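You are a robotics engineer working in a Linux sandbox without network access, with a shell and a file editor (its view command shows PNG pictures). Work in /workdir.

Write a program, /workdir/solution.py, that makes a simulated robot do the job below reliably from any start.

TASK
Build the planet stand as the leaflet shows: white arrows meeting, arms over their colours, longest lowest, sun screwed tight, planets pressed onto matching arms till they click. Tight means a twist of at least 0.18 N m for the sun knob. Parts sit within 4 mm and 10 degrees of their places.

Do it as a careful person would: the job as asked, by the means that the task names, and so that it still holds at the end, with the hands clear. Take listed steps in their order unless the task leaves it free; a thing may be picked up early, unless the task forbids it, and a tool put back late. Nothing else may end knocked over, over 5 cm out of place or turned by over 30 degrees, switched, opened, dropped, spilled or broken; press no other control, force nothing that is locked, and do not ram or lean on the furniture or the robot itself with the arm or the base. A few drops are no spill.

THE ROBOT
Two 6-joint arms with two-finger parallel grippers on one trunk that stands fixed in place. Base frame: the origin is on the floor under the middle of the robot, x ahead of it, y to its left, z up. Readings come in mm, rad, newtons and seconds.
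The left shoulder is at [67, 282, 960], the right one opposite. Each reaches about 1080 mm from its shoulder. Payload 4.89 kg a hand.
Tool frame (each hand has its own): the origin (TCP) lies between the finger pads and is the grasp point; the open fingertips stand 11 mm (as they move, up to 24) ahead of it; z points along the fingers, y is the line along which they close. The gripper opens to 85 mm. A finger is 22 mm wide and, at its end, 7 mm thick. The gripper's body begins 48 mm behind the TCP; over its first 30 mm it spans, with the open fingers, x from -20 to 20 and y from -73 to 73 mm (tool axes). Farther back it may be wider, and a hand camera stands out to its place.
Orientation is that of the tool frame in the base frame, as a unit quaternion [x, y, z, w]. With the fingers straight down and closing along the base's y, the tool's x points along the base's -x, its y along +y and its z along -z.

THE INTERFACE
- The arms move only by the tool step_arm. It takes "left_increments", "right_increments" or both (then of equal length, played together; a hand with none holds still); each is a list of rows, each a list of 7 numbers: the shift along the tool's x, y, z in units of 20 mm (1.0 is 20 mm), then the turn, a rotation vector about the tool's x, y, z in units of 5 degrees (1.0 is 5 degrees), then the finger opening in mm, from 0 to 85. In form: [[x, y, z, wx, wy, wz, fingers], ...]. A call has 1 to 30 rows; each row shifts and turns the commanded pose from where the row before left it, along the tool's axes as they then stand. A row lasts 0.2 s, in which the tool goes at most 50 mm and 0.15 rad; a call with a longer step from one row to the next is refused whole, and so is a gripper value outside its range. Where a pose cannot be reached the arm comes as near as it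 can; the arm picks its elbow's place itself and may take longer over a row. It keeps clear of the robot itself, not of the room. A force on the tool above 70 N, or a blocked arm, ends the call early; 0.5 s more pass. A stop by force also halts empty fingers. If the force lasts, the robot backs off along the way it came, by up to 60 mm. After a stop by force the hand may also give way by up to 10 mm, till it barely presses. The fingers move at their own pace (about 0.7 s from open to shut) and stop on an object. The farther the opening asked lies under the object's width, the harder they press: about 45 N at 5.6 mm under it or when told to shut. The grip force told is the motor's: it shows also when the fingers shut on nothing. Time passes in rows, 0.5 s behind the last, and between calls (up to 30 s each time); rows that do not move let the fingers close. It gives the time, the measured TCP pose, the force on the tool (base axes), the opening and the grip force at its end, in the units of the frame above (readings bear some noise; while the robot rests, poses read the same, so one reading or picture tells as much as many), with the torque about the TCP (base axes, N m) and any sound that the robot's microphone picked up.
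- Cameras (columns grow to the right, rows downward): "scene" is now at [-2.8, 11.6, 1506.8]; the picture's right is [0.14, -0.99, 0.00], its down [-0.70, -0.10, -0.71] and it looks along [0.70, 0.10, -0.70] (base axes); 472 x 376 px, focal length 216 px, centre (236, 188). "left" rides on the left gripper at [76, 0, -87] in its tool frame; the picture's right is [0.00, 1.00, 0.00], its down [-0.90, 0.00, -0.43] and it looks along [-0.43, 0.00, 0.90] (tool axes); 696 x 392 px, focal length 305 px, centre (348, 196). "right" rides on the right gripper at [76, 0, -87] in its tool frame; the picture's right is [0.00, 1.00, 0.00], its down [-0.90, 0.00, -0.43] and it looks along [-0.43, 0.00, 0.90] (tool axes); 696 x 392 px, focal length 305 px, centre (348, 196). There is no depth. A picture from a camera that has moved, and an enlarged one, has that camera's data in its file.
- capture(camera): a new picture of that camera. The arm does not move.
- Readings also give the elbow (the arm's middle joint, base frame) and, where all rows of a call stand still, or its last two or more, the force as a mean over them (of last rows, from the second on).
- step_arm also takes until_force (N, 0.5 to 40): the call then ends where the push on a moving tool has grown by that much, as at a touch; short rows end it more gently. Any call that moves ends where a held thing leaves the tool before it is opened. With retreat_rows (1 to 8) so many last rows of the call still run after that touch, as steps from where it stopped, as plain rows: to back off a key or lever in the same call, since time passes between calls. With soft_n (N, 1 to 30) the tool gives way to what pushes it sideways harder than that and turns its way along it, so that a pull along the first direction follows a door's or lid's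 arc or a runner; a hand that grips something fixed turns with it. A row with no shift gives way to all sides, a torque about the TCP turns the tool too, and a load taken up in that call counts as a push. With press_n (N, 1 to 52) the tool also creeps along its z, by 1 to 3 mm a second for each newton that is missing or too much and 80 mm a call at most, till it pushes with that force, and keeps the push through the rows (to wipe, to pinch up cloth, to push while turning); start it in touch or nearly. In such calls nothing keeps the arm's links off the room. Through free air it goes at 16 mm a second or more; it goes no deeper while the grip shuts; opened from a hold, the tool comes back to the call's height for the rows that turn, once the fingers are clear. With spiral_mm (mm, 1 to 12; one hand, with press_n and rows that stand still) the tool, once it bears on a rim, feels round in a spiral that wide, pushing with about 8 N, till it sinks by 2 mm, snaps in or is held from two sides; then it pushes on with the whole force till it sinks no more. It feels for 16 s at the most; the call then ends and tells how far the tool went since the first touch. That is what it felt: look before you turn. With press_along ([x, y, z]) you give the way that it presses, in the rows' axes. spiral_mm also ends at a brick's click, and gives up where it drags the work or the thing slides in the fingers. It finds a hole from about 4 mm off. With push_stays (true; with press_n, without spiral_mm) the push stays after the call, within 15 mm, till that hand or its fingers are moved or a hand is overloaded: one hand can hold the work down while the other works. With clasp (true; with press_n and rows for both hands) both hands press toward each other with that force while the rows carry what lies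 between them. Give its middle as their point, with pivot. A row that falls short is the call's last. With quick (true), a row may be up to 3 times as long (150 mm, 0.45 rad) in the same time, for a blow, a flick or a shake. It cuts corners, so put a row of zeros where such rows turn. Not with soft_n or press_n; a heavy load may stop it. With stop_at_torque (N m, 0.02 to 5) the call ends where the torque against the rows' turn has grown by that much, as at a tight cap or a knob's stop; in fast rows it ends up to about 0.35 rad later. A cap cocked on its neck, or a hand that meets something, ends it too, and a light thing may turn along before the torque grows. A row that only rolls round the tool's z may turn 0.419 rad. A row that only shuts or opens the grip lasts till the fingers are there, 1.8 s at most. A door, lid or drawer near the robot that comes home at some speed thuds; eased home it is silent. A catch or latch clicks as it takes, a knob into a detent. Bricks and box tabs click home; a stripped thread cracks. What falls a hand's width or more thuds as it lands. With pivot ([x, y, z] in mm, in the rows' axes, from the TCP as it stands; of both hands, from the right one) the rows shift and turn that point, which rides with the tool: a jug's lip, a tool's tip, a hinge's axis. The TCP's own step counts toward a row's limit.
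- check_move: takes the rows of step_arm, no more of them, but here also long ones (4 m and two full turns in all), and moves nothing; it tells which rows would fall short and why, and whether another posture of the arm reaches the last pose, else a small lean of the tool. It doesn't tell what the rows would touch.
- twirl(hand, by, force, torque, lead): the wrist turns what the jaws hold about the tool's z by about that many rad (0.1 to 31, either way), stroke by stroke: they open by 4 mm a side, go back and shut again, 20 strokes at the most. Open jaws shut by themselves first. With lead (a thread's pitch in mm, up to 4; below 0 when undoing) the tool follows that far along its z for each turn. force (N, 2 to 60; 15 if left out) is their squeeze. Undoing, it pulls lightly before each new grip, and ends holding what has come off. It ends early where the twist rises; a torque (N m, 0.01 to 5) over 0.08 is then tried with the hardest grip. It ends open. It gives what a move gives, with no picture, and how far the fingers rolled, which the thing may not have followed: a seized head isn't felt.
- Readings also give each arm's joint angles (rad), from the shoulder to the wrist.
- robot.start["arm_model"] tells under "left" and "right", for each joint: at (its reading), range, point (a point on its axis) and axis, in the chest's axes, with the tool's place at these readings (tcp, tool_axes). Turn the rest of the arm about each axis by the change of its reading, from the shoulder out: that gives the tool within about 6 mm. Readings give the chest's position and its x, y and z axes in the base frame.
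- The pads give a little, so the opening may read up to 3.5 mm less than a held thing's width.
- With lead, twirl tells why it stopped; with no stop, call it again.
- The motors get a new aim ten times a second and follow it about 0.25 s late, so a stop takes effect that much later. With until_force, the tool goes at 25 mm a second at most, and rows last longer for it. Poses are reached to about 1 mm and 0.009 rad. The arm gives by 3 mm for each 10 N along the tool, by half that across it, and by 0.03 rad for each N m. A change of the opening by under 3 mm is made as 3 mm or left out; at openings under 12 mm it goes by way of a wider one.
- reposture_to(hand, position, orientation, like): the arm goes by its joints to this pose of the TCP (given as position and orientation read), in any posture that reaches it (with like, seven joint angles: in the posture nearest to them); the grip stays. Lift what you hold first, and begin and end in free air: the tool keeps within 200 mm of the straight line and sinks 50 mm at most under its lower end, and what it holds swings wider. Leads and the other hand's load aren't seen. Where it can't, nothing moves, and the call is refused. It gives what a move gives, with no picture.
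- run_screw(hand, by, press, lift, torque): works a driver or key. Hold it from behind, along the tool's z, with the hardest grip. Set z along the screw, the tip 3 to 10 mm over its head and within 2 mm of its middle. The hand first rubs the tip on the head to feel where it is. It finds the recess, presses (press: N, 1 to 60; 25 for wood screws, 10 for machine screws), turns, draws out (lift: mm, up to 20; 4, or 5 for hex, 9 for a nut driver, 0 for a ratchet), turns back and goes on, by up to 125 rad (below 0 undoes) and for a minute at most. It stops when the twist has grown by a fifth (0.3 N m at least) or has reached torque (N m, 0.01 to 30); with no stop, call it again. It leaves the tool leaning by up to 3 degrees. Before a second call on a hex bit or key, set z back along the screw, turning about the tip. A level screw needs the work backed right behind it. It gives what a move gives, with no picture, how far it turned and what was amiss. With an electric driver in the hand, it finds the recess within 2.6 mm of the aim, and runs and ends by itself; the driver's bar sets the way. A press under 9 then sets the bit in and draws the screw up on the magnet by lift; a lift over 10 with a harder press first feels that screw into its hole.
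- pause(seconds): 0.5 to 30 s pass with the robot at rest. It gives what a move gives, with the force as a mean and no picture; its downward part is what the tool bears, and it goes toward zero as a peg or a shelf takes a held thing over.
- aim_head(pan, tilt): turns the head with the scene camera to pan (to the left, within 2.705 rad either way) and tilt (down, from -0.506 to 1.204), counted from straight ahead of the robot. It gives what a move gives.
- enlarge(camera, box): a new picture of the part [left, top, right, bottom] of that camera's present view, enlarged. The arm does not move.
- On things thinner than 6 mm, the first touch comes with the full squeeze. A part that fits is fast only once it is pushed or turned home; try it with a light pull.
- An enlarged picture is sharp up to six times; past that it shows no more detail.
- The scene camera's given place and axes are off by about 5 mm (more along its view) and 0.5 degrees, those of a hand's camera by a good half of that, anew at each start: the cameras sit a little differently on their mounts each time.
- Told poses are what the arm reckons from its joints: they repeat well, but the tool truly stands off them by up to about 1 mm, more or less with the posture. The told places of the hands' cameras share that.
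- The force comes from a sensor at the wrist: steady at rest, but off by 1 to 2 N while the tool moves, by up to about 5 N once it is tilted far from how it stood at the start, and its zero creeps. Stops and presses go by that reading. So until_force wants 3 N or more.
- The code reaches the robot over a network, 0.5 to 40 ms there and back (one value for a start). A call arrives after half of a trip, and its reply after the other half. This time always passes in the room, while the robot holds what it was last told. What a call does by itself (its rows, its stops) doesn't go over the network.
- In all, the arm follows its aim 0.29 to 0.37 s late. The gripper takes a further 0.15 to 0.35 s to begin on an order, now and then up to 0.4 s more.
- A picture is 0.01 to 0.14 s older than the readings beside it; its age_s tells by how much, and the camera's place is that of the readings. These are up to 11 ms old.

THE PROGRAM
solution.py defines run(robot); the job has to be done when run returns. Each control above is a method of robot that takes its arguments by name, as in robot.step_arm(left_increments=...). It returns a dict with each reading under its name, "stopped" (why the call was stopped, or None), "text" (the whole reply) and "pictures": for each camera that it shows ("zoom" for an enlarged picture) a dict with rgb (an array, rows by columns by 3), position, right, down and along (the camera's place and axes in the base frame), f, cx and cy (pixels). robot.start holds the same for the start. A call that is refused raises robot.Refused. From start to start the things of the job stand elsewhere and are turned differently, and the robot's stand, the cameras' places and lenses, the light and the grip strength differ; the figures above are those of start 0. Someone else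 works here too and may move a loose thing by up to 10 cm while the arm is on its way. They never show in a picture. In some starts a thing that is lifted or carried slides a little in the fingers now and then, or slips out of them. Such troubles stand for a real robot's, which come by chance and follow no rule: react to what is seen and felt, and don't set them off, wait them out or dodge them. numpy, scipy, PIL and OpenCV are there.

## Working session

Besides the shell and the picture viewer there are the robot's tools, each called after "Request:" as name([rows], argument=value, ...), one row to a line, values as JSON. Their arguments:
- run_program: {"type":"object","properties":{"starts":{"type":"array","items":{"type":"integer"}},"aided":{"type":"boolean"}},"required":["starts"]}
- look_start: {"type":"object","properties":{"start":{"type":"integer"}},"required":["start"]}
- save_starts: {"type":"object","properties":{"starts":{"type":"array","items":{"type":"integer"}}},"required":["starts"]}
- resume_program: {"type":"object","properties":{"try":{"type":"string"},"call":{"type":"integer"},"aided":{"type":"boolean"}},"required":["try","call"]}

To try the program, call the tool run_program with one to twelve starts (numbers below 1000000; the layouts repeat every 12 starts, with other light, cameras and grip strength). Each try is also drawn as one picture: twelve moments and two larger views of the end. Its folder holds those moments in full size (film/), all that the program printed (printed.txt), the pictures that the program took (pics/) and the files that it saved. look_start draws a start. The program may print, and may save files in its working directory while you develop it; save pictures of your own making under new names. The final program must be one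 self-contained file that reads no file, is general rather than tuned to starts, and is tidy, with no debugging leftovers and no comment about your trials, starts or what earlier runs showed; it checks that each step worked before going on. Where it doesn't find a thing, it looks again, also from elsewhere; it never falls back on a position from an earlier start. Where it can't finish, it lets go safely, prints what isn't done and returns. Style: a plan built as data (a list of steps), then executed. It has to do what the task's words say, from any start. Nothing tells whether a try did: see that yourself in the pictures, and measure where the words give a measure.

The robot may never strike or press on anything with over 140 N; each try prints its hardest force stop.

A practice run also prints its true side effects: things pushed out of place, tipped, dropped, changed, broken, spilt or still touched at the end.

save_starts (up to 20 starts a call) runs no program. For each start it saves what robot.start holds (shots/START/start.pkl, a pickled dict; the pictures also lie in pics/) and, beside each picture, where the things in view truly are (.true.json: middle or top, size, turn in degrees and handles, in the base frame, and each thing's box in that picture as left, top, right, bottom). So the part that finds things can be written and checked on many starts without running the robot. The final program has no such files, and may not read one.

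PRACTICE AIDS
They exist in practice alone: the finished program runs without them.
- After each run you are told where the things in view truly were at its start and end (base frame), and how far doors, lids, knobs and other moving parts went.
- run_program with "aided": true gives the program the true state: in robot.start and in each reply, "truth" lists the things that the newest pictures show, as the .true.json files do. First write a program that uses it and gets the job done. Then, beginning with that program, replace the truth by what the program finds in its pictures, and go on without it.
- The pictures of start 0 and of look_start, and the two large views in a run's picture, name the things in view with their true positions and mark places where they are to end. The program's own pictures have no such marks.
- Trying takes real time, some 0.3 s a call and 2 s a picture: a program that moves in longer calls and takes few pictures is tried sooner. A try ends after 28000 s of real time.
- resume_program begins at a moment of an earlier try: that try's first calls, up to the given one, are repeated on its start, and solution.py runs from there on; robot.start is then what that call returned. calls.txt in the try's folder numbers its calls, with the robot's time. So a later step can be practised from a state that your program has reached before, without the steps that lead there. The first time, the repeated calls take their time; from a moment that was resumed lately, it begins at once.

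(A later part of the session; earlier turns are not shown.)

```bash
cd /workdir && cat src/c_parts.py src/d_fit.py
```

```text
# --------------------------------------------------------------------------
# The kit.  A ring's origin is the middle of its hole, a knob's the middle of
# its ball, the base's the foot of the post.  z is up when a part is in place;
# x runs along an arm, and the white arrows lie on y.
# --------------------------------------------------------------------------

ARM_LENGTHS = {"blue": 122.0, "orange": 104.0, "red": 88.0, "green": 72.0, "grey": 56.0}
SECTORS = {"blue": 0.0, "red": 120.0, "grey": 180.0, "orange": 240.0, "green": 300.0}
PLANET_RADII = {"grey": 12.0, "green": 14.0, "red": 13.0, "orange": 17.0, "blue": 16.0}
BASE_HEIGHT, TRAY_HEIGHT = 24.0, 9.0
HEX_HEIGHT, POST_HEIGHT = 113.0, 125.0
BOSS_TOP, PEG_TOP = 16.0, 23.5
THREAD_PITCH = 1.25


@dataclass(eq=False)
class Part(Body):
    """width is what the fingers span; marks pair a colour with points that show it, rough marks do so
    however the part lies; way is how far the part goes down its post or peg."""
    knob: bool = False
    keyed: bool = False
    width: float = 0.0
    marks: list = ()
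    rough_marks: list = ()
    way: float = 0.0

    @property
    def depth(self):
        """How far the underside lies below the origin."""
        return -self.skin[:, 2].min()


def around(radius, z=0.0, count=16):
    return radius * heading(np.arange(count) * 360 / count) + z * UP


def arrow(tip, foot, z):
    corners = np.array([(0, tip, z), (12, foot, z), (-12, foot, z)], float)
    return Print(np.stack([corners, np.roll(corners, 1, 0)], 1), "white")


def hexagonal_hole(low, high):
    return disc("brass", 6.4, low, high, sides=6)


def make_post():
    return Body("post", [
        Prism("brass", [(6, 0), (6, HEX_HEIGHT - 3.4), (4.3, HEX_HEIGHT + 0.4)], sides=6),
        Prism("brass", [(4, HEX_HEIGHT + 0.4), (4, POST_HEIGHT - 1.5), (3, POST_HEIGHT)])])


def make_base():
    marble = Prism("marble", [(100, -BASE_HEIGHT), (100, -8), (96, 0)])
    marks = [("dark", np.vstack([around(72), around(93, count=32), around(97, -18, 32)])),
             ("brass", np.outer(span(20, 110, 10), UP))]
    return Part("base", [marble, arrow(82, 94.3, 0.1)], marks=marks)


def make_dial():
    corners = np.array([[[radius * heading(angle + side) - 4.9 * UP for radius in (23, 61)]
                         for side in (-11.5, 11.5)] for angle in SECTORS.values()])
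    hole, pointer = hexagonal_hole(-8, 5), arrow(81.5, 65.5, -4.9)
    solids = [disc("brass", 18, -5, 5, hole=hole), disc("navy", 81.5, -8, -5, hole=hole), pointer,
              *(Print(edges, colour) for edges, colour in zip(corners, SECTORS))]
    marks = [("brass", around(14, 3)), ("navy", 45 * heading(span(30, 330, 60)) - 5 * UP), ("white", pointer.inside)]
    marks += [(colour, np.outer(span(30, 54, 8), heading(angle)) - 5 * UP) for colour, angle in SECTORS.items()]
    return Part("dial", solids, keyed=True, width=36, marks=marks)


def make_arm(colour):
    length = ARM_LENGTHS[colour]
    solids = [disc("brass", 14, -5, 5, 0.6, hole=hexagonal_hole(-5, 5)),
              block(colour, (12, length + 7), (-6, 6), (-5, 3)),
              disc("brass", 5.75, 3, BOSS_TOP, at=(length, 0)),
              Prism("brass", [(2.4, BOSS_TOP), (2.4, PEG_TOP - 1.3), (1.4, PEG_TOP)], at=(length, 0))]
    marks = [("brass", around(11, 3)), (colour, grid(span(22, length - 14, 5), (-3, 3), 0))]
    return Part(f"{colour} arm", solids, keyed=True, width=28, marks=marks)


def make_spacer():
    hole = Prism("brass", [(8.35, -5), (7.35, -4), (7.35, 4), (8.35, 5)])
    marks = [("brass", np.vstack([around(10, 4), around(10.5, -1)])), ("not brass", around(20))]
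    rough_marks = [("brass", np.vstack([around(4, 1), around(7, 4), around(4, 7)])), ("not brass", around(22))]
    return Part("spacer", [disc("brass", 12.5, -5, 5, 0.6, hole=hole)], width=25, marks=marks, rough_marks=rough_marks)


def make_knob(name, colour, radius, collar, start, end, bore):
    """A ball with a collar that reaches from start to end below its middle."""
    ball = Ball(colour, radius)
    hole = Prism("brass", [(bore + 1.4, -end), (bore, 1.5 - end), (bore, -start)])
    marks = [(colour, 0.85 * ball.skin[::2]), (f"not {colour}", around(1.7 * radius))]
    return Part(name, [ball, disc("brass", collar, -end, -start, hole=hole)], knob=True, width=2 * radius, marks=marks)


def make_planet(colour):
    radius = PLANET_RADII[colour]
    return make_knob(f"{colour} planet", colour, radius, 7.4, radius - 1, radius + 7.2, 2.9)


def make_sun():
    return make_knob("sun", "brass", 20.0, 14.0, 16.5, 30.0, 4.0)


def make_tray():
    return Body("tray", [block("wood", (-420, 420), (-160, 160), (-TRAY_HEIGHT, 0))])


def make_pins():
    return Body("pins", [disc("brass", 2.8, 0, 8, at=(385, y)) for y in span(-124, 124, 62)])


def make_leaflet():
    across = span(-200, 200, 20)
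    marks = [("white", grid(12, across, 45)), ("white", grid(2, across, 8)), ("wood", grid(-12, across, 0)),
             ("wood", grid(span(0, 40, 10), (-228, 228), 0)), ("white", grid((4, 8), (-205, 205), 20))]
    return Part("leaflet", [block("paper", (0, 130), (-222, 222), (0, 320))], keyed=True, marks=marks)


# --------------------------------------------------------------------------
# Pictures, and fitting a body's edges to them
# --------------------------------------------------------------------------

class View:
    """A picture, the frame of its camera (x right, y down, z along the view) and what blocks its view."""

    def __init__(self, picture, correction=np.eye(4), blockers=()):
        self.blockers = list(blockers)
        axes = np.array([picture["right"], picture["down"], picture["along"]], float).T
        self.told = frame(picture["position"], Rotation.from_matrix(axes).as_matrix())
        self.pose = self.told @ correction
        self.focal = picture["f"]
        self.centre = np.array([picture["cx"], picture["cy"]]) - 0.5
        self.rgb = np.asarray(picture["rgb"], np.float32)
        self.size = np.array(self.rgb.shape[1::-1])
        logs = np.log(cv2.GaussianBlur(self.rgb, (0, 0), 0.8) + 25)
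        self.tones = logs @ np.array([[0.33, 1.5, 0], [0.33, -1.5, 1.2], [0.33, 0, -1.2]], np.float32)

    @property
    def eye(self):
        return self.pose[:3, 3]

    def project(self, points):
        local = carry(inverse(self.pose), points)
        return self.centre + self.focal * local[..., :2] / np.maximum(local[..., 2:], 1e-3)

    def shows(self, pixels, margin=0):
        return np.all((pixels >= margin) & (pixels <= self.size - 1 - margin), axis=-1)

    def on_plane(self, pixels, height):
        """The points at this height that the pixels show."""
        flat = (np.asarray(pixels, float) - self.centre) / self.focal
        rays = np.concatenate([flat, np.ones_like(flat[..., :1])], -1) @ self.pose[:3, :3].T
        return self.eye + rays * (height - self.eye[2]) / np.minimum(rays[..., 2:], -1e-3)

    def pixels_per_mm(self, place):
        return self.focal / np.linalg.norm(place - self.eye)


def sample(image, pixels):
    flat = pixels.astype(np.float32).reshape(len(pixels), -1, 2)
    values = cv2.remap(image, flat[..., 0], flat[..., 1], cv2.INTER_LINEAR, borderMode=cv2.BORDER_REPLICATE)
    return values.reshape(pixels.shape[:-1] + image.shape[2:])


def hidden(points, eye, bodies):
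    """Which points have one of the bodies between them and the eye."""
    rays = points[:, None] + np.geomspace(0.4, 110, 44)[:, None] * unit(eye - points)[:, None]
    return np.any([body.distance(rays).min(1) < -0.05 for body in bodies], axis=0)


def visible_edges(body, view, others):
    """The body's edge points that a view shows, their pixels and the edges' normals there."""
    eye = carry(inverse(body.pose), view.eye)
    spacing = max(0.8, 7 / view.pixels_per_mm(body.place))
    edges = np.vstack([solid.edges(eye, spacing) for solid in body.solids])
    points = carry(body.pose, edges[:, :3])
    pixels = view.project(points)
    along = view.project(points + 0.1 * edges[:, 3:] @ body.pose[:3, :3].T) - pixels
    keep = view.shows(pixels, 4) & (np.linalg.norm(along, axis=1) > 0.02 * view.pixels_per_mm(body.place))
    keep[keep] = ~hidden(points[keep], view.eye, [body, *others, *view.blockers])
    return points[keep], pixels[keep], unit(along[keep])[:, ::-1] * [1, -1]


def nudged(pose, step):
    """The pose shifted by step[:3] and turned by step[3:], both in its own axes."""
    return pose @ frame(step[:3], turn(step[3:]))


def edge_profiles(body, views, others, span):
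    """For each visible edge point: the edge strength across it, and its pixel shift per step of the pose."""
    strengths, slopes = [], []
    offsets = np.arange(-span, span + 1)
    for view in views:
        points, pixels, normals = visible_edges(body, view, others)
        if len(points) == 0:
            continue
        across = pixels[:, None] + offsets[:, None] * normals[:, None]
        tones = sum(sample(view.tones, across + side * normals[:, None, ::-1] * [1, -1]) for side in (-2, 0, 2)) / 3
        strengths.append(np.linalg.norm(gaussian_filter1d(tones, 0.8, axis=1, order=1, mode="nearest"), axis=2))
        local = carry(inverse(body.pose), points)
        moved = [view.project(carry(nudged(body.pose, 0.01 * step), local)) for step in np.eye(6)]
        slopes.append(np.stack([((new - pixels) * normals).sum(1) / 0.01 for new in moved], 1))
    if not strengths:
        return np.zeros((0, len(offsets))), np.zeros((0, 6))
    return np.vstack(strengths), np.vstack(slopes)


def search_step(strengths, slopes, spread, offset, rng):
    """The step of the pose that puts most edge points on edges; offset is the way already gone."""
    span = strengths.shape[1] // 2
    merit = strengths / (strengths + 0.04)
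    merit = merit - 0.7 * gaussian_filter1d(merit, 5, axis=1, mode="nearest")
    rows = np.arange(len(merit))[:, None]
    steps = np.vstack([np.zeros(6), rng.normal(size=(1500, 6)) * spread])
    for blur in (4.0, 3.0, 2.0, 1.5, 1.0, 0.7, 0.5, 0.5):
        smooth = gaussian_filter1d(merit, blur, axis=1, mode="constant")
        columns = np.clip(np.rint(slopes @ steps.T).astype(int) + span, 0, 2 * span)
        scores = smooth[rows, columns].mean(0) * blur ** 0.5 - 0.002 * (((steps + offset) / spread) ** 2).sum(1)
        best = steps[np.argsort(-scores)[:40]]
        information = slopes.T @ slopes / len(slopes) / (0.45 * blur) ** 2 + np.diag(4 / spread ** 2)
        jitter = rng.normal(size=(40, 20, 6)) @ np.linalg.cholesky(np.linalg.inv(information)).T
        steps = np.vstack([best, (best[:, None] + jitter).reshape(-1, 6)])
    return best[0]


def polish_step(strengths, slopes, spread, offset):
    """A least-squares step toward the nearest edges, and the share of edge points that have one."""
    span = strengths.shape[1] // 2
    rows = np.arange(len(strengths))
    peaks = (strengths[:, 1:-1] >= strengths[:, :-2]) & (strengths[:, 1:-1] >= strengths[:, 2:])
    liking = peaks * strengths[:, 1:-1] * np.exp(-0.5 * (np.arange(1 - span, span) / 1.8) ** 2)
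    best = liking.argmax(1) + 1
    before, top, after = (strengths[rows, best + side] for side in (-1, 0, 1))
    misses = best - span + np.clip(0.5 * (before - after) / np.minimum(before - 2 * top + after, -1e-9), -0.5, 0.5)
    trust = (liking.max(1) > 0) * top ** 2 / (top ** 2 + 0.03 ** 2)
    step = np.zeros(6)
    for _ in range(6):
        weights = trust / (1 + (misses - slopes @ step) ** 2) ** 2 / 4
        step = np.linalg.solve(slopes.T * weights @ slopes + np.diag(1 / spread ** 2),
                               slopes.T @ (weights * misses) - offset / spread ** 2)
    return step, float(np.mean((abs(misses - slopes @ step) < 1.5) & (trust > 0.15)))


def fit(body, views, spread, others=()):
    """Moves the body onto the edges in the views; returns it and the share of its edges found.

    spread holds how far off its pose may be: three shifts and three turns, in the body's axes.
    """
    spread = np.maximum(np.array(spread, float), 1e-3)
    rng = np.random.default_rng(0)
    offset, share = np.zeros(6), 0.0
    for search in (1.0, 0.4, None, None, None):
        strengths, slopes = edge_profiles(body, views, others, 60 if search else 6)
        if len(slopes) < 15:
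            return body, 0.0
        if search:
            some = rng.permutation(len(slopes))[:400]
            step = search_step(strengths[some], slopes[some], spread * search, offset * search ** 2, rng)
        else:
            step, share = polish_step(strengths, slopes, spread, offset)
        body, offset = body.at(nudged(body.pose, step)), offset + step
    return body, share
```

```bash
cd /workdir && cat src/e_spot.py src/f_arm.py
```

```text
# --------------------------------------------------------------------------
# Spotting parts by their colours
# --------------------------------------------------------------------------

SHADES = {"marble": ("marble", "grey", "navy", "white"),
          "navy": ("marble", "grey", "navy", "white", "blue")}


class Colours:
    """Which pixels of a view show which colour, less those that known things explain."""

    def __init__(self, view, known=()):
        self.view = view
        red, green, blue = np.moveaxis(cv2.GaussianBlur(view.rgb, (0, 0), 0.6) + 6, 2, 0)
        warm, yellow = np.log(red / green), np.log(green / blue)
        neutral = (abs(warm - 0.06) < 0.15) & (yellow < 0.21)
        self.masks = {
            "brass": (yellow - warm > 0.3) & (warm > 0) & (warm < 0.56) & (yellow > 0.45) | (green > 240),
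            "orange": (warm > 0.57) & (warm < 1) & (yellow > 0.68),
            "red": (warm > 0.75) & (yellow < 0.65) | (warm > 0.4) & (yellow < 0.4 * warm),
            "green": (warm < -0.15) & (yellow > 0.1),
            "blue": (yellow < -0.33) & (warm < -0.04) & (blue > 60),
            "grey": neutral & (yellow > -0.15) & (green > 45),
            "marble": neutral & (green < 140),
            "navy": (yellow < 0.1) & (green < 75),
            "white": (warm < 0.2) & (yellow < 0.3) & (green > 125),
            "wood": (warm > 0.2) & (yellow > 0.2)}
        self.masks["dark"] = self.masks["marble"] | self.masks["navy"]
        for body in (*known, *view.blockers):
            self.erase(body)

    def erase(self, body, margin=3.0):
        for solid in body.solids:
            points = carry(body.pose, solid.skin)
            points = points[carry(inverse(self.view.pose), points)[:, 2] > 10]
            if solid.colour not in (None, "wood") and len(points):
                outline = cv2.convexHull(np.clip(self.view.project(points), -9999, 9999).round().astype(np.int32))
                covered = cv2.fillConvexPoly(np.zeros(self.view.rgb.shape[:2], np.uint8), outline, 1)
                width = int(np.clip(2 * margin * self.view.pixels_per_mm(points.mean(0)), 1, 40))
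                cv2.polylines(covered, [outline], True, 1, width)
                for colour in SHADES.get(solid.colour, [solid.colour] if solid.colour in self.masks else self.masks):
                    self.masks[colour] &= covered == 0

    def share(self, colour, points):
        """The share of the points (along the last axis) that show the colour."""
        pixels = self.view.project(points)
        columns, rows = np.moveaxis(np.clip(pixels.round(), 0, self.view.size - 1).astype(int), -1, 0)
        shown = self.masks[colour.split()[-1]][rows, columns] & self.view.shows(pixels)
        return (shown != colour.startswith("not ")).mean(-1)

    def likeness(self, marks, places, yaw):
        shares = [self.share(colour, places[..., None, :] + points @ turn(yaw * UP).T) for colour, points in marks]
        return np.exp(np.mean(np.log(np.maximum(shares, 0.05)), axis=0))

    def match(self, marks, places, yaws):
        """The level pose at which the marks fit best, or None."""
        colour, points = marks[0]
        places = places[self.share(colour, places[:, None] + points[::len(points) // 8]) > 0.45]
        places = places[self.share(colour, places[:, None] + points) > 0.55]
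        if len(places) == 0:
            return None
        scores = np.array([self.likeness(marks, places, yaw) for yaw in yaws])
        best_yaw, best_place = np.unravel_index(scores.argmax(), scores.shape)
        if scores.max() < 0.7:
            return None
        alike = (scores[best_yaw] > scores.max() - 0.03) & (np.linalg.norm(places - places[best_place], axis=1) < 8)
        return level(places[alike].mean(0), yaws[best_yaw])

    def spot(self, part, places):
        """The part, level, at the best of the places for its origin, or None."""
        for marks in filter(None, (part.marks, part.rough_marks)):
            pose = self.match(marks, places, span(0, 357, 3) if part.keyed else [0.0])
            if pose is not None:
                return part.at(pose)
        return None


# --------------------------------------------------------------------------
# The robot's arms and hands
# --------------------------------------------------------------------------

DOWN = np.diag([-1.0, 1.0, -1.0])
CAMERA_MOUNT = frame((76.3, 0, -87.1), turn([0, -25.47, 0]) @ turn([0, 0, 90]))
HAND_FOCAL, HAND_PICTURE, SCENE_PICTURE = 304.8, np.array([696, 392]), np.array([472, 376])
SHUT, WIDE_OPEN = 0.0, 85.0
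LINK_RADIUS = 50.0


class Trouble(Exception):
    """A step did not work as it should."""


def leaning(azimuth, lean, roll=0.0):
    """Tool axes with the wrist leaning toward the azimuth; without roll the camera is on top."""
    return turn(azimuth * UP) @ turn([0, lean, 0]) @ turn(roll * UP) @ DOWN


def fingertip(opening):
    """How far the fingertips stand ahead of the TCP."""
    return float(np.interp(opening, (12, 28, 35, 50, 70, 85), (24.1, 23.6, 23.0, 20.9, 16.2, 11.0)))


@lru_cache(maxsize=None)
def make_hand(shut, opened):
    """The room that the fingers take between two openings, and the rest of the hand."""
    tip, inner, outer = fingertip(shut), shut / 2, opened / 2
    wide = max(62, outer + 31)
    fingers = [block("hand", (-half, half), (side * near, side * far), (tip - 40, end))
               for side in (-1, 1) for half, near, far, end in ((11, inner, outer + 7, tip),
                                                                (9, inner + 7, outer + 16, tip - 12))]
    palm = [block("hand", (-20, 20), (side * inner, side * wide), (-46, tip - 42)) for side in (-1, 1)]
    palm += [block("hand", (-20, 20), (-wide, wide), (-95, -45)), disc("hand", 40, -215, -92),
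             block("hand", (-55, -20), (-17, 17), (-112, -69)), block("hand", (65, 100), (-21, 21), (-118, -83)),
             block("hand", (30, 72), (-8, 8), (-132, -112))]
    return Body("fingers", fingers), Body("palm", palm)


def make_finger_marks():
    """The edges of the wide open fingers that the hand's camera sees."""
    ends = np.array([[(11, 44.15, -24), (11, 44.15, 5)], [(11, 49.25, -24), (11, 49.25, 5)],
                     [(11, 44.6, -26.3), (11, 48.6, -26.3)], [(9.5, 44.5, 9.9), (9.5, 48.5, 9.9)],
                     [(-11, 42.7, -20), (-11, 42.7, 4)], [(-6, 42.6, 11), (5, 42.6, 11)]])
    return Body("finger marks", [Print(np.vstack([ends, ends * [1, -1, 1]]))])


class Arm:
    """The postures of one arm, with its elbow up."""

    def __init__(self, model, chest):
        points, sideways = np.array(model["point"]), np.array(model["axis"][1])
        self.shoulder = points[0] + chest
        self.offset = (points[6] - points[0]) @ sideways
        self.upper, self.fore = (np.linalg.norm(np.cross(points[end] - points[start], sideways))
                                 for start, end in ((1, 3), (3, 4)))
        self.wrist, self.flange = abs(np.array(model["axis"][5:]) @ (model["tcp"] - points[5]))

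    def posture(self, pose):
        """The angles (pan, then the wrist's pitch, side and roll) and the wrist's two joints."""
        outer = pose[:3, 3] - self.flange * pose[:3, 2]
        away = outer - self.shoulder
        pan = bearing(away) - np.degrees(np.arcsin(np.clip(self.offset / np.hypot(*away[:2]), -1, 1)))
        ahead = heading(pan)
        local = np.array([ahead, (-ahead[1], ahead[0], 0), UP]) @ pose[:3, :3] @ DOWN
        pitch, side, roll = np.arctan2(local[0, 2], local[2, 2]), -np.arcsin(local[1, 2]), np.arctan2(*local[1, :2])
        inner = outer - self.wrist * (np.cos(pitch) * ahead - np.sin(pitch) * UP)
        return np.array([pan, *np.degrees([pitch, side, roll])]), inner, outer

    def strain(self, pose, leeway=0.0):
        """Zero for an easy pose, growing toward the arm's limits, infinite beyond them."""
        (_, pitch, side, roll), inner, _ = self.posture(pose)
        reach = np.sqrt(max(np.sum((inner - self.shoulder) ** 2) - self.offset ** 2, 0))
        spare = self.upper + self.fore - reach
        if not 18 - 2 * leeway < spare < 600 or abs(roll) > 169 + leeway or abs(side) > 65 or not -80 < pitch < 55:
            return np.inf
        return max(1 - spare / 70, 0) ** 2 + max(abs(roll) - 160, 0) / 30 + (side / 65) ** 4

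    def links(self, pose):
        """Points along the middle of the forearm and the wrist."""
        (pan, *_), inner, outer = self.posture(pose)
        sideways = heading(pan + 90)
        end = inner - self.offset * sideways
        line = end - self.shoulder
        reach = np.linalg.norm(line)
        along = (self.upper ** 2 - self.fore ** 2 + reach ** 2) / (2 * reach)
        elbow = self.shoulder + (along * line + np.sqrt(max(self.upper ** 2 - along ** 2, 0))
                                 * np.cross(line, sideways)) / reach
        return np.vstack([np.linspace(elbow, end, 10), np.linspace(end, inner, 4), np.linspace(inner, outer, 4)])

    def blend(self, start, end, step=30.0):
        """Poses a step apart between two poses, with the wrist's joints turning evenly."""
        first, last = self.posture(start)[0], self.posture(end)[0]
        count = int(max(np.linalg.norm(end[:3, 3] - start[:3, 3]), 4.3 * np.linalg.norm(last - first)) / step) + 1
        return [frame(place, turn(pan * UP) @ turn([0, pitch, 0]) @ turn([side, 0, 0]) @ turn(roll * UP) @ DOWN)
                for place, (pan, pitch, side, roll)
                in zip(np.linspace(start[:3, 3], end[:3, 3], count + 1)[1:], np.linspace(first, last, count + 1)[1:])]


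class Hand:
    """One arm's gripper, camera and force sensor.

    held is the part in it, in the tool's frame, and picked_at where the tool took it;
    zero is what the force sensor reads in free air.
    """

    def __init__(self, robot, side):
        self.robot, self.side = robot, side
        self.arm = Arm(robot.start["arm_model"][side], np.array(robot.start["chest position"]))
        self.reply = robot.start
        self.opening = WIDE_OPEN
        self.correction = np.eye(4)
        self.held = self.picked_at = None
        self.zero = np.zeros(3)
        self.heard = ""

    def reading(self, name):
        return np.array(self.reply[f"{self.side}_{name}"], float)

    @property
    def pose(self):
        return frame(self.reading("position"), Rotation.from_quat(self.reading("orientation")).as_matrix())

    @property
    def width(self):
        return self.reply[f"{self.side}_width"]

    @property
    def squeeze(self):
        return self.reply[f"{self.side}_grasp_force"]

    @property
    def load(self):
        """The held part where it is now."""
        return self.held.at(self.pose @ self.held.pose)

    def bodies(self):
        """What the hand's own camera sees of the hand."""
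        fingers, palm = make_hand(round(self.width), round(self.width))
        return [fingers.at(self.pose), replace(palm, solids=palm.solids[:3], pose=self.pose)]

    def send(self, rows, **options):
        """Plays the rows; tells why they were stopped, if they were."""
        for first in range(0, len(rows), 30):
            played = [[*map(float, row), float(self.opening)] for row in rows[first:first + 30]]
            self.reply = self.robot.step_arm(**{f"{self.side}_increments": played}, **options)
            self.heard += self.reply.get("heard") or ""
            if self.reply["stopped"]:
                break
        return self.reply["stopped"]

    def rest(self, rows=1, **options):
        return self.send([np.zeros(6)] * rows, **options)

    def follow(self, poses, pace=45.0, **options):
        """Goes through the poses, by at most pace mm a row."""
        rows, last = [], self.pose
        for pose in poses:
            shift, rotation = np.array([pose[:3, 3] - last[:3, 3], turn_between(last, pose)]) @ last[:3, :3]
            count = int(max(np.linalg.norm(shift) / pace, np.linalg.norm(rotation) / 8.3)) + 1
            rows += [np.r_[shift @ turn(rotation * done / count) / 20, rotation / 5] / count for done in range(count)]
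            last = pose
        return self.send(rows, **options)

    def move(self, pose, pace=20.0, **options):
        return self.follow([pose], pace, **options)

    def shift(self, shift, pace=20.0, **options):
        return self.move(shifted(self.pose, shift), pace, **options)

    def settle(self, pose, within=0.6):
        """Takes up what is left between the tool and a pose close by."""
        for _ in range(3):
            off = np.linalg.norm(pose[:3, 3] - self.pose[:3, 3])
            if off < within and np.linalg.norm(turn_between(self.pose, pose)) < within:
                return
            self.move(pose)

    def feel(self):
        self.rest(3)
        return self.reading("contact_force")

    def twist(self, axis):
        """The torque reading in N m about an upright axis through a point."""
        moment = np.cross(self.pose[:3, 3] - axis, self.feel()) / 1000
        return (self.reading("ft_torque") + moment)[2]

    def press(self, force, rows=5, **options):
        """Pushes straight down with this force."""
        return self.rest(rows, press_n=float(max(force + self.zero[2], 1)),
                         press_along=[float(share) for share in -self.pose[2, :3]], **options)

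    def grip(self, opening):
        if opening != self.opening:
            self.opening = opening
            self.rest()

    def pinches(self, part):
        return self.squeeze > 5 and part.width - 5.5 < self.width < part.width + 3

    def check_grip(self):
        part = self.held
        if part is not None and not self.pinches(part):
            self.rest(3)
            if not self.pinches(part):
                self.held = None
                raise Trouble(f"the {part.name} is no longer in the fingers")

    def look(self, point=None, size=None):
        """The whole picture, or an enlarged one that is size mm high round a point."""
        if point is None:
            return View(self.robot.capture(camera=self.side)["pictures"][self.side], self.correction, self.bodies())
        local = carry(inverse(self.pose @ CAMERA_MOUNT), point)
        depth = max(local[2], 30)
        half = HAND_PICTURE / 2 * np.clip(size * HAND_FOCAL / depth / HAND_PICTURE[1], 1 / 6, 0.98)
        middle = np.clip(HAND_PICTURE / 2 + HAND_FOCAL * local[:2] / depth, half, HAND_PICTURE - half)
        box = [int(round(edge)) for edge in (*(middle - half), *(middle + half))]
        return View(self.robot.enlarge(camera=self.side, box=box)["pictures"]["zoom"], self.correction, self.bodies())

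    def calibrate(self):
        """Finds from the open fingers how the camera sits on its mount."""
        views = [self.look(carry(self.pose, (0, side * 44, -8)), 45) for side in (-1, 1)]
        for view in views:
            view.blockers = []
        tool = views[0].told @ inverse(CAMERA_MOUNT)
        guesses = [make_finger_marks().at(tool @ frame(offset * UP)) for offset in (0, -5, 5, -10, 10)]
        seen, share = max((fit(guess, views, (2.5, 2.5, 2.5, 0.1, 0.1, 0.1)) for guess in guesses),
                          key=lambda found: found[1])
        if share > 0.6:
            self.correction = inverse(CAMERA_MOUNT) @ inverse(seen.pose) @ tool @ CAMERA_MOUNT
```

```bash
cd /workdir && cat src/g_bench.py src/h_plan.py
```

```text
# --------------------------------------------------------------------------
# What stands on the table
# --------------------------------------------------------------------------

USUAL_TABLE_HEIGHT = 750.0


def survey_picture(robot, correction):
    """The middle of the scene camera's view, put together from enlarged pictures."""
    size = SCENE_PICTURE // 4
    corners = [[SCENE_PICTURE // 2 + size * (column, row) - (3 * size[0] // 2, size[1]) for column in range(3)]
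               for row in range(2)]
    tiles = [[robot.enlarge(camera="scene", box=[int(edge) for edge in (*corner, *(corner + size))])["pictures"]["zoom"]
              for corner in row] for row in corners]
    return View({**tiles[0][0], "rgb": np.vstack([np.hstack([tile["rgb"] for tile in row]) for row in tiles])},
                correction)


class Bench:
    """The fixed things and the parts.

    Parts are built (in place), loose (lying about) or perched (on their post or peg, but not yet home).
    Phantoms are places where a part seemed to lie, but did not.
    """

    def __init__(self):
        self.base = self.tray = self.table = None
        self.room, self.built, self.loose, self.perched, self.phantoms = [], [], [], [], []

    @property
    def post(self):
        return POST.at(self.base.pose)

    @property
    def floor(self):
        """The height of the tray's top."""
        return self.tray.place[2]

    def supports(self):
        return [self.table, self.tray, self.base]

    def stand(self):
        """The post and all that is on it."""
        return [self.post, *self.built, *self.perched]

    def obstacles(self, without=None):
        bodies = (*self.supports(), PINS.at(self.tray.pose), *self.stand(), *self.room, *self.loose)
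        return [body for body in bodies if body is not without]

    def update(self, old, new):
        self.loose = [part for part in self.loose if part is not old] + ([new] if new is not None else [])

    def move_base(self, base):
        if self.built:
            base = base.at(raised(base.pose, self.base.place[2] - base.place[2]))
        change = base.pose @ inverse(self.base.pose)
        self.base = base
        self.built, self.perched = ([part.at(change @ part.pose) for part in parts]
                                    for parts in (self.built, self.perched))

    def find_fixtures(self, view, base):
        """Places the tray, the table, the leaflet and any wall beside the table, given the base in that view."""
        tray = make_tray().at(level(base.place + (-40, 0, -BASE_HEIGHT), 90))
        self.tray = fit(tray, [view], (10, 10, 0, 0, 0, 2), [base])[0]
        middle, top = self.tray.place, self.floor - TRAY_HEIGHT
        self.table = Body("table", [block("wood", (middle[0] - 290, 1600), (-900, 900), (top - 200, top))])
        colours = Colours(view, [base, POST.at(base.pose)])
        leaflet = colours.spot(make_leaflet(), grid(middle[0] + span(160, 330, 5), middle[1] + span(-250, 250, 8), top))
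        self.room = [leaflet] if leaflet is not None else []
        for side in (-1, 1):
            ys = middle[1] + side * span(450, 800, 5)
            lines = grid(span(750, 1100, 25), ys, top).reshape(len(ys), -1, 3)
            bare = (colours.share("wood", lines) < 0.4) & view.shows(view.project(lines)).all(1)
            if bare.sum() > 12:
                edge = ys[np.convolve(bare, np.ones(5), "valid").argmax()]
                self.room.append(Body("wall", [block("wood", (-200, 1600), (edge, edge + side * 1800), (0, 2000))],
                                      skin=np.array([[0, edge, 0.0]])))

    def ground(self, places):
        """The height of the table, the tray or the base at these places."""
        places = places * (1, 1, 0) + (self.floor - 1) * UP
        on_tray, on_base = self.tray.distance(places) < 0, self.base.distance(places + 12 * UP) < 0
        return self.floor + np.select([on_base, on_tray], [BASE_HEIGHT, 0], -TRAY_HEIGHT)

    def levels(self, part):
        """The heights of what a roughly placed part may lie on."""
        return np.unique(self.ground(np.vstack([part.points(), part.place + around(part.width / 2 + 6)])))

    def lying_places(self, part, middle, reach):
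        """Where the part's origin would be if it lay round there."""
        places = grid(middle[0] + span(-reach[0], reach[0], 2.5), middle[1] + span(-reach[1], reach[1], 2.5), 0.0)
        return places + np.outer(self.ground(places) + (part.width / 2 if part.knob else part.depth), UP)

    def colours(self, view):
        return Colours(view, [self.base, *self.stand(), *self.room])

    def spot_parts(self, view, parts, known=()):
        """Those of the parts that the view shows lying about, roughly placed."""
        colours, found = self.colours(view), []
        for part in known:
            colours.erase(part)
        for part in largest_first(parts):
            places = self.lying_places(part, self.tray.place + (70, 0, 0), (300, 590))
            for phantom in self.phantoms:
                if phantom.name == part.name:
                    places = places[np.linalg.norm(places - phantom.place, axis=1) > 25]
            part = colours.spot(part, places[view.shows(view.project(places))])
            if part is not None:
                colours.erase(part)
                found.append(part)
        return found

    def look_round(self, view, part):
        """Corrects the tray and the part's neighbours by a close view; returns the part as spotted, or None."""
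        self.tray = fit(self.tray, [view], (2, 2, 0, 0, 0, 0.3), [self.base])[0]
        colours, result = self.colours(view), None
        for other in largest_first(self.loose):
            distance = other.distance(part.place[None])[0]
            seen = colours.spot(other, self.lying_places(other, other.place, (20, 20))) if distance < 130 else None
            if other is part:
                result = seen
            elif seen is not None:
                self.update(other, fit_lying(seen, view, self.levels(seen))[0] if distance < 60 else seen)
            colours.erase(seen or other)
        return result


POST, PINS = make_post(), make_pins()


def largest_first(parts):
    return sorted(parts, key=lambda part: (not part.keyed, -part.width))


def fit_stand(base, views, spread, others=()):
    """Fits the base together with its post."""
    stand, share = fit(Body("stand", base.solids + POST.solids, base.pose), views, spread, others)
    return base.at(stand.pose), share


def arrow_contrast(base, view):
    """How much brighter than the marble round it the view shows the base's arrow."""
    pointer = base.solids[1]
    inside, outside = (sample(view.tones, view.project(carry(base.pose, points))[None])[0, :, 0]
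                       for points in (pointer.inside, pointer.outside))
    return inside.min() - outside.mean()


def spot_base(view, middle, reach):
    """The base where a view shows it within reach of the middle, turned to its arrow; or None."""
    places = grid(middle[0] + span(-reach[0], reach[0], 4), middle[1] + span(-reach[1], reach[1], 4), middle[2])
    base = Colours(view).spot(make_base(), places[view.shows(view.project(places))])
    if base is None:
        return None
    marble = fit(Body("marble", base.solids[:1], base.pose), [view], (9, 9, 9, 0, 0, 0))[0]
    return max((base.at(level(marble.place, yaw)) for yaw in range(360)), key=lambda base: arrow_contrast(base, view))


def collar_evidence(knob, colours):
    """The share of the collar that stands out past the ball and shows brass, less the share that does not."""
    ball, collar = knob.solids
    points = carry(knob.pose, collar.skin * (0.8, 0.8, 1))
    off_centre = np.linalg.norm(np.cross(points - knob.place, unit(points - colours.view.eye)), axis=1)
    past = off_centre > ball.radius + 1
    return past.mean() * (2 * colours.share("brass", points[past]) - 1) if past.any() else 0.0


def attitudes(part):
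    """The axes of a part lying in each way that it may; a spacer on its rim has its top toward the robot."""
    if part.keyed:
        return [turn(bearing(part.pose[:3, 0]) * UP)]
    tilts = 82 * around(1, count=12) if part.knob else [*33 * around(1, count=6), *90 * heading(span(195, 345, 30))]
    return [turn(vector) for vector in (0 * UP, *tilts)]


def fit_lying(part, view, levels, others=()):
    """Fits a roughly placed part, trying each way that it may lie; lying flat has the benefit of the doubt."""
    colours = Colours(view, others)

    def guesses(ways):
        return [part.at(frame(view.on_plane(view.project(part.place), height - (part.skin @ axes[2]).min()), axes))
                for axes in ways for height in levels]

    def merit(found):
        seen, share, doubt = found
        evidence = collar_evidence(seen, colours) if part.knob else 0
        return (share - doubt + evidence / 2) * len(visible_edges(seen, view, others)[0])

    found = [] if part.knob else [(*fit(guess, [view], (3, 3, 0.15, 0.1, 0.1, 2 * part.keyed), others), 0.3)
                                  for guess in guesses(attitudes(part)[:1])]
    if all(share < 0.85 for _, share, _ in found):
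        spread = (3, 3, 4, 4, 4, 2) if part.keyed else (2.5, 2.5, 2.5, 12, 12, 0)
        found += [(*fit(guess, [view], spread, others), 0.4) for guess in guesses(attitudes(part))]
    return max(found, key=merit)[:2]


# --------------------------------------------------------------------------
# Choosing grasps, viewpoints and routes
# --------------------------------------------------------------------------

PLAY = 10.0
HOVER = 16.0
SLACK = 2.5
DETOURS = ((0, 0), (100, 0), (150, 0), (150, 0.25), (210, 0), (210, 0.25), (260, 0.15), (210, 0.6), (300, 0.4), (300, 1))


@dataclass(eq=False)
class Grasp:
    """The tool's pose in a part's frame.  Grasps of one style differ only by a turn about its axis."""
    pose: np.ndarray
    style: tuple
    cost: float


@lru_cache(maxsize=None)
def ring_grasps(width):
    """The pads' lowest corners take the hub's sides, so that the post passes in front of the hand."""
    grasps = []
    for azimuth, lean, roll in product(span(0, 350, 10), (0, 10, 20, 26, 31, 36, 42, 50, 60, 70), (0, 180)):
        axes = leaning(azimuth, lean, roll)
        corner = np.interp(lean, (0, 23, 42, 70), (11, 3, 3, -3)) * heading(azimuth) - 4 * UP
        to_corner = fingertip(width) * axes[:, 2] + 11 * axes[:, 0] * np.sign(axes[:, 0] @ heading(azimuth))
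        grasps.append(Grasp(frame(corner - to_corner, axes), (lean, roll), ((lean - 28) / 25) ** 2))
    return grasps


@lru_cache(maxsize=None)
def knob_grasps(width):
    """The ends of the pads take the ball."""
    grasps = []
    for azimuth, lean, roll, twist in product(span(0, 345, 15), span(10, 150, 10), (0, 180), (0, -15, 15, -30, 30)):
        axes = leaning(azimuth, lean, roll + twist)
        middle = np.array([0, 0, fingertip(width) - 0.28 * width])
        cost = ((lean - 50) / 40) ** 2 + (twist / 40) ** 2
        grasps.append(Grasp(frame(-axes @ middle, axes), (lean, roll + twist), cost))
    return grasps


def grasps_from_above(part, lift=0.0):
    """The grasps that suit the part as it lies, made shallower by the lift."""
    grasps = knob_grasps(part.width) if part.knob else ring_grasps(part.width)
    upward = part.pose[2, :3]
    return [replace(grasp, pose=shifted(grasp.pose, lift * upward)) if lift else grasp for grasp in grasps
            if upward @ grasp.pose[:3, 2] < -0.55 and abs(upward @ grasp.pose[:3, 1]) < 0.3]


def gaps(hand, pose, obstacles, shut, opened):
    """For each obstacle, its distance from the fingers and from the rest of the hand and arm."""
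    fingers, palm = (body.at(pose) for body in make_hand(round(shut), round(opened)))
    links = hand.arm.links(pose)
    rows = []
    for obstacle in obstacles:
        distances = obstacle.distance(np.vstack([links, pose[:3, 3]]))
        near = [gap_between(body, obstacle) if distances[-1] < reach else reach
                for body, reach in ((fingers, 90), (palm, 260))]
        rows.append((near[0], min(near[1], distances[:-1].min() - LINK_RADIUS)))
    return np.array(rows)


def clearance(hand, pose, obstacles, opening):
    """How far the hand, its arm and its load are from everything."""
    least = gaps(hand, pose, obstacles, opening, opening).min()
    if hand.held is None:
        return least
    load = hand.held.at(pose @ hand.held.pose)
    return min(least, *(gap_between(load, obstacle) for obstacle in obstacles))


def awkwardness(hand, pose, part, obstacles, slack=0.0):
    """The cost of having the hand on a part in this pose: infinite where it cannot be."""
    strain = hand.arm.strain(pose, slack) + hand.arm.strain(raised(pose, 40), slack) / 2
    if strain == np.inf:
        return strain
    rest = Body("rest", part.solids[1:], part.pose) if part.solids[1:] else None
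    fingers, palm = gaps(hand, pose, obstacles + ([rest] if rest else []), part.width, part.width + PLAY).T
    if fingers.min() < -slack or palm.min() < 3 - slack:
        return np.inf
    return strain + 2 * np.exp(-fingers / 2.5).sum() + 3 * np.exp(-palm / 6).sum()


def cheapest(options, surcharge, effort):
    """Adds a surcharge that is slow to reckon to the cheaper of the options (cost, ...); lists them by the sum."""
    found = []
    for cost, *rest in sorted(options, key=lambda option: option[0]):
        if cost == np.inf or len(found) == effort:
            break
        cost += surcharge(*rest)
        if cost < np.inf:
            found.append((cost, *rest))
    return sorted(found, key=lambda option: option[0])


def placing(hand, grasp, goal, obstacles, effort=5, slack=0.0):
    """The cost and the tool's pose for bringing a part to its goal; a knob's collar must be in the camera's view."""
    if goal.knob and unit(carry(grasp, CAMERA_MOUNT[:3, 3]))[2] > 0.6:
        return np.inf, None
    poses = [goal.pose @ level((0, 0, 0), spin) @ grasp for spin in ([0] if goal.keyed else span(0, 345, 15))]
    options = [(hand.arm.strain(raised(pose, goal.way + HOVER), slack), pose) for pose in poses]
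    found = cheapest(options, lambda pose: awkwardness(hand, pose, goal, obstacles, slack), effort)
    return found[0] if found else (np.inf, None)


def placing_pose(hand, goal, obstacles):
    """The tool's pose for placing the part as it is held, or None; a ring may be let go just short of its seat."""
    short = 0.0 if goal.knob else SLACK
    pose = placing(hand, inverse(hand.held.pose), goal.at(raised(goal.pose, short)), obstacles, 12, SLACK)[1]
    return None if pose is None else raised(pose, -short)


def placing_costs(goal, obstacles):
    """A function that gives, and remembers, the cost of placing the part with a hand and grasp."""
    known = {}

    def cost(hand, grasp):
        key = (hand, grasp if goal.keyed else grasp.style)
        if key not in known:
            known[key] = placing(hand, grasp.pose, goal, obstacles)[0]
        return known[key]
    return cost


def reaching(hand, part, grasp):
    """The cost of reaching a part, which grows on the other arm's side."""
    over = -np.sign(hand.arm.shoulder[1]) * part.place[1]
    return np.inf if over > 330 else max(over, 0) / 300 + hand.arm.strain(part.pose @ grasp)


def no_cost(hand, grasp):
    return 0.0


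def choose_grasp(part, hands, obstacles, shunned, onward=no_cost, lift=0.0):
    """The cost, hand and grasp that are best for picking the part up, given the cost of going on with it.

    Closing the fingers along a shunned direction costs extra.
    """
    def surcharge(hand, grasp):
        cost = onward(hand, grasp)
        return cost if cost == np.inf else cost + awkwardness(hand, part.pose @ grasp.pose, part, obstacles)

    def dislike(grasp):
        return 3 * sum(abs(direction @ part.pose[:3, :3] @ grasp.pose[:3, 1]) > 0.92 for direction in shunned)

    options = [(grasp.cost + dislike(grasp) + reaching(hand, part, grasp.pose), hand, grasp)
               for hand in hands for grasp in grasps_from_above(part, lift)]
    return (cheapest(options, surcharge, 40) or [(np.inf, None, None)])[0]


def resting_poses(hand, bench):
    """The held part, level or as it was picked up, turned every way on clear places of the tray; each with its cost."""
    others = [body for body in bench.obstacles() if body not in (bench.table, bench.tray)]
    axes = (hand.picked_at @ hand.held.pose)[:3, :3]
    part = hand.held.at(frame(axes=axes if hand.held.knob else turn(swing(axes[:, 2], UP)) @ axes))
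    fingers = make_hand(round(part.width), round(part.width))[0].at(part.pose @ inverse(hand.held.pose))
    height = -min(part.points()[:, 2].min(), fingers.points()[:, 2].min() + 1)
    places = carry(bench.tray.pose, grid(span(-360, 360, 30), span(-130, 130, 26), height))
    for yaw in span(0, 340, 20):
        laid = turned(part.pose, yaw * UP)
        points = places[:, None] + carry(laid, part.skin[::len(part.skin) // 40])
        room = np.min([body.distance(points).min(1) for body in others], axis=0)
        inside = bench.tray.distance(points * (1, 1, 0) + (bench.floor - 4) * UP).max(1) < -3.9
        for place, free in zip(places[inside & (room > 12)], room[inside & (room > 12)]):
            yield 3 * np.exp(-free / 20) + (place[0] - 650) / 300, part.at(shifted(laid, place))


def laying_pose(hand, hands, bench, onward):
    """The tool's pose for laying the held part where a hand can go on with it, or anywhere clear, or where it was."""
    grasp, obstacles = inverse(hand.held.pose), bench.obstacles()
    options = [(cost + reaching(hand, laid, grasp), laid) for cost, laid in resting_poses(hand, bench)]
    options = [option for option in options if option[0] < np.inf]
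    if not options:
        return hand.picked_at
    sequels = cheapest([(next_grasp.cost, taker, next_grasp) for taker in hands
                        for next_grasp in grasps_from_above(options[0][1])], onward, 60)[:12:2]
    relays = [(cost + later + reaching(taker, laid, next_grasp.pose), laid, taker, next_grasp.pose)
              for cost, laid in options for later, taker, next_grasp in sequels]

    def laying(laid):
        return awkwardness(hand, laid.pose @ grasp, laid, obstacles, 2 * SLACK)

    def relaying(laid, taker, next_grasp):
        cost = laying(laid)
        return cost if cost == np.inf else cost + awkwardness(taker, laid.pose @ next_grasp, laid, obstacles)

    found = cheapest(sorted(relays, key=lambda relay: relay[0])[:600], relaying, 20) or cheapest(options, laying, 10)
    return found[0][1].pose @ grasp if found else hand.picked_at


def viewpoint(hand, point, obstacles, screens, distance, shunned=()):
    """A free pose from which the hand's camera sees the point obliquely, past the screens and not along shunned rays."""
    options, now = [], hand.arm.posture(hand.pose)[0]
    for far, azimuth, lean, roll in product((1, 1.25, 1.6), span(0, 330, 30), (0, 15, 30, 45), span(0, 315, 45)):
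        axes = leaning(azimuth, lean, roll)
        ray = axes @ CAMERA_MOUNT[:3, 2]
        if 0.72 < -ray[2] < 0.95 and all(ray @ other < 0.93 for other in shunned):
            pose = frame(point - far * distance * ray - axes @ CAMERA_MOUNT[:3, 3], axes)
            turning = np.linalg.norm(hand.arm.posture(pose)[0] - now)
            options.append((hand.arm.strain(pose) + 2 * far + ray[2] + lean / 60 + turning / 400, pose, ray))
    for cost, pose, ray in sorted(options, key=lambda option: option[0]):
        line = point - np.outer(span(35, distance, 5), ray)
        if cost < np.inf and min(body.distance(line).min() for body in screens) > 15 \
                and clearance(hand, pose, obstacles, WIDE_OPEN) > 25:
            return pose
    return None


def sighting_poses(hand, above, tip, obstacles, screens):
    """Two free poses near the one above a tip from which the camera sees it past the held part, the nearer last."""
    aside = unit(above[:3, 1] * (1, 1, 0))
    stub = np.vstack([tip + around(4.5, -depth, 8) for depth in (0, 4, 8, 12)])
    carried = [*make_hand(round(hand.width), round(hand.width)), hand.held]
    options = []
    for offset in product((0, -22, 22, -50, 50, -105, 105), (0, -25, 25), (0, 15, 40)):
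        pose = shifted(above, offset @ np.array([np.cross(aside, UP), aside, UP]))
        local = carry(inverse(pose @ CAMERA_MOUNT), stub)
        shown = np.all(abs(local[:, :2]) * HAND_FOCAL < local[:, 2:] * (HAND_PICTURE / 2 - 12), axis=1)
        shown &= ~hidden(stub, carry(pose, CAMERA_MOUNT[:3, 3]), [body.at(pose @ body.pose) for body in carried] + screens)
        if shown.mean() > 0.4:
            options.append((np.linalg.norm(offset) / 200 - shown.mean() + hand.arm.strain(pose, SLACK) / 5, pose))
    poses = []
    for cost, pose in sorted(options, key=lambda option: option[0]):
        if cost < np.inf and len(poses) < 2 and all(np.linalg.norm(pose - other) > 35 for other in poses) \
                and clearance(hand, pose, obstacles, hand.width) > 6:
            poses.append(pose)
    return sorted(poses, key=lambda pose: -np.linalg.norm(pose - above))


def free_round(hand, pose, sun, obstacles):
    """Whether the hand has room to be in this pose on its way round the sun."""
    return hand.arm.strain(pose) + hand.arm.strain(raised(pose, 40)) / 2 < 1.1 \
        and gaps(hand, pose, obstacles, sun.width, sun.width + PLAY).min() > 6


def free_turn(hand, sun, way, obstacles):
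    """By how many degrees, up to 60, the hand can go round the sun this way (1 is counter-clockwise)."""
    return next((angle - 10 for angle in span(10, 60, 10)
                 if not free_round(hand, turned(hand.pose, way * angle * UP, sun.place), sun, obstacles)), 60.0)


def widest_sweep(hand, sun, obstacles):
    """The longest free way round the sun in degrees, and the tool's pose at its clockwise end."""
    sweeps = []
    for (lean, roll), grasp in {grasp.style: grasp for grasp in knob_grasps(sun.width)}.items():
        if 30 <= lean <= 80 and roll in (0, 180):
            poses = [level(sun.place, spin) @ grasp.pose for spin in span(0, 350, 10)]
            free = [free_round(hand, pose, sun, obstacles) for pose in poses] * 2
            sweeps += [(10.0 * (free[first:first + 25] + [False]).index(False) - 10, pose)
                       for first, pose in enumerate(poses)]
    return max(sweeps, key=lambda sweep: sweep[0])


def route(hand, target, obstacles, floor):
    """Poses that lead to the target through free air, as low as that allows and in short steps if it is narrow."""
    ends, opening = (hand.pose, target), max(hand.opening, hand.width)
    end_gaps = [clearance(hand, pose, obstacles, opening) for pose in ends]
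    home = np.array([600, 0.4 * hand.arm.shoulder[1], 0])

    def free(pose, margin):
        needed = min(margin, *(min(0.7 * gap, gap - 1) + 0.15 * np.linalg.norm(pose[:3, 3] - end[:3, 3])
                               + 0.1 * np.linalg.norm(turn_between(pose, end)) for gap, end in zip(end_gaps, ends)))
        return hand.arm.strain(pose, 4) < np.inf and clearance(hand, pose, obstacles, opening) > needed

    for (margin, step), (height, back) in product(((15, 30), (4, 12)), DETOURS):
        vias = [shifted(end, max(floor + height - end[2, 3], 0) * UP + back * (home - end[:3, 3]) * (1, 1, 0))
                for end in ends]
        corners = [ends[0], *vias, target]
        poses = [pose for start, end in zip(corners, corners[1:]) if not np.allclose(start, end)
                 for pose in hand.arm.blend(start, end, step)]
        if all(free(pose, margin) for pose in poses[1::2] + poses[::2]):
            return poses
    return None
```

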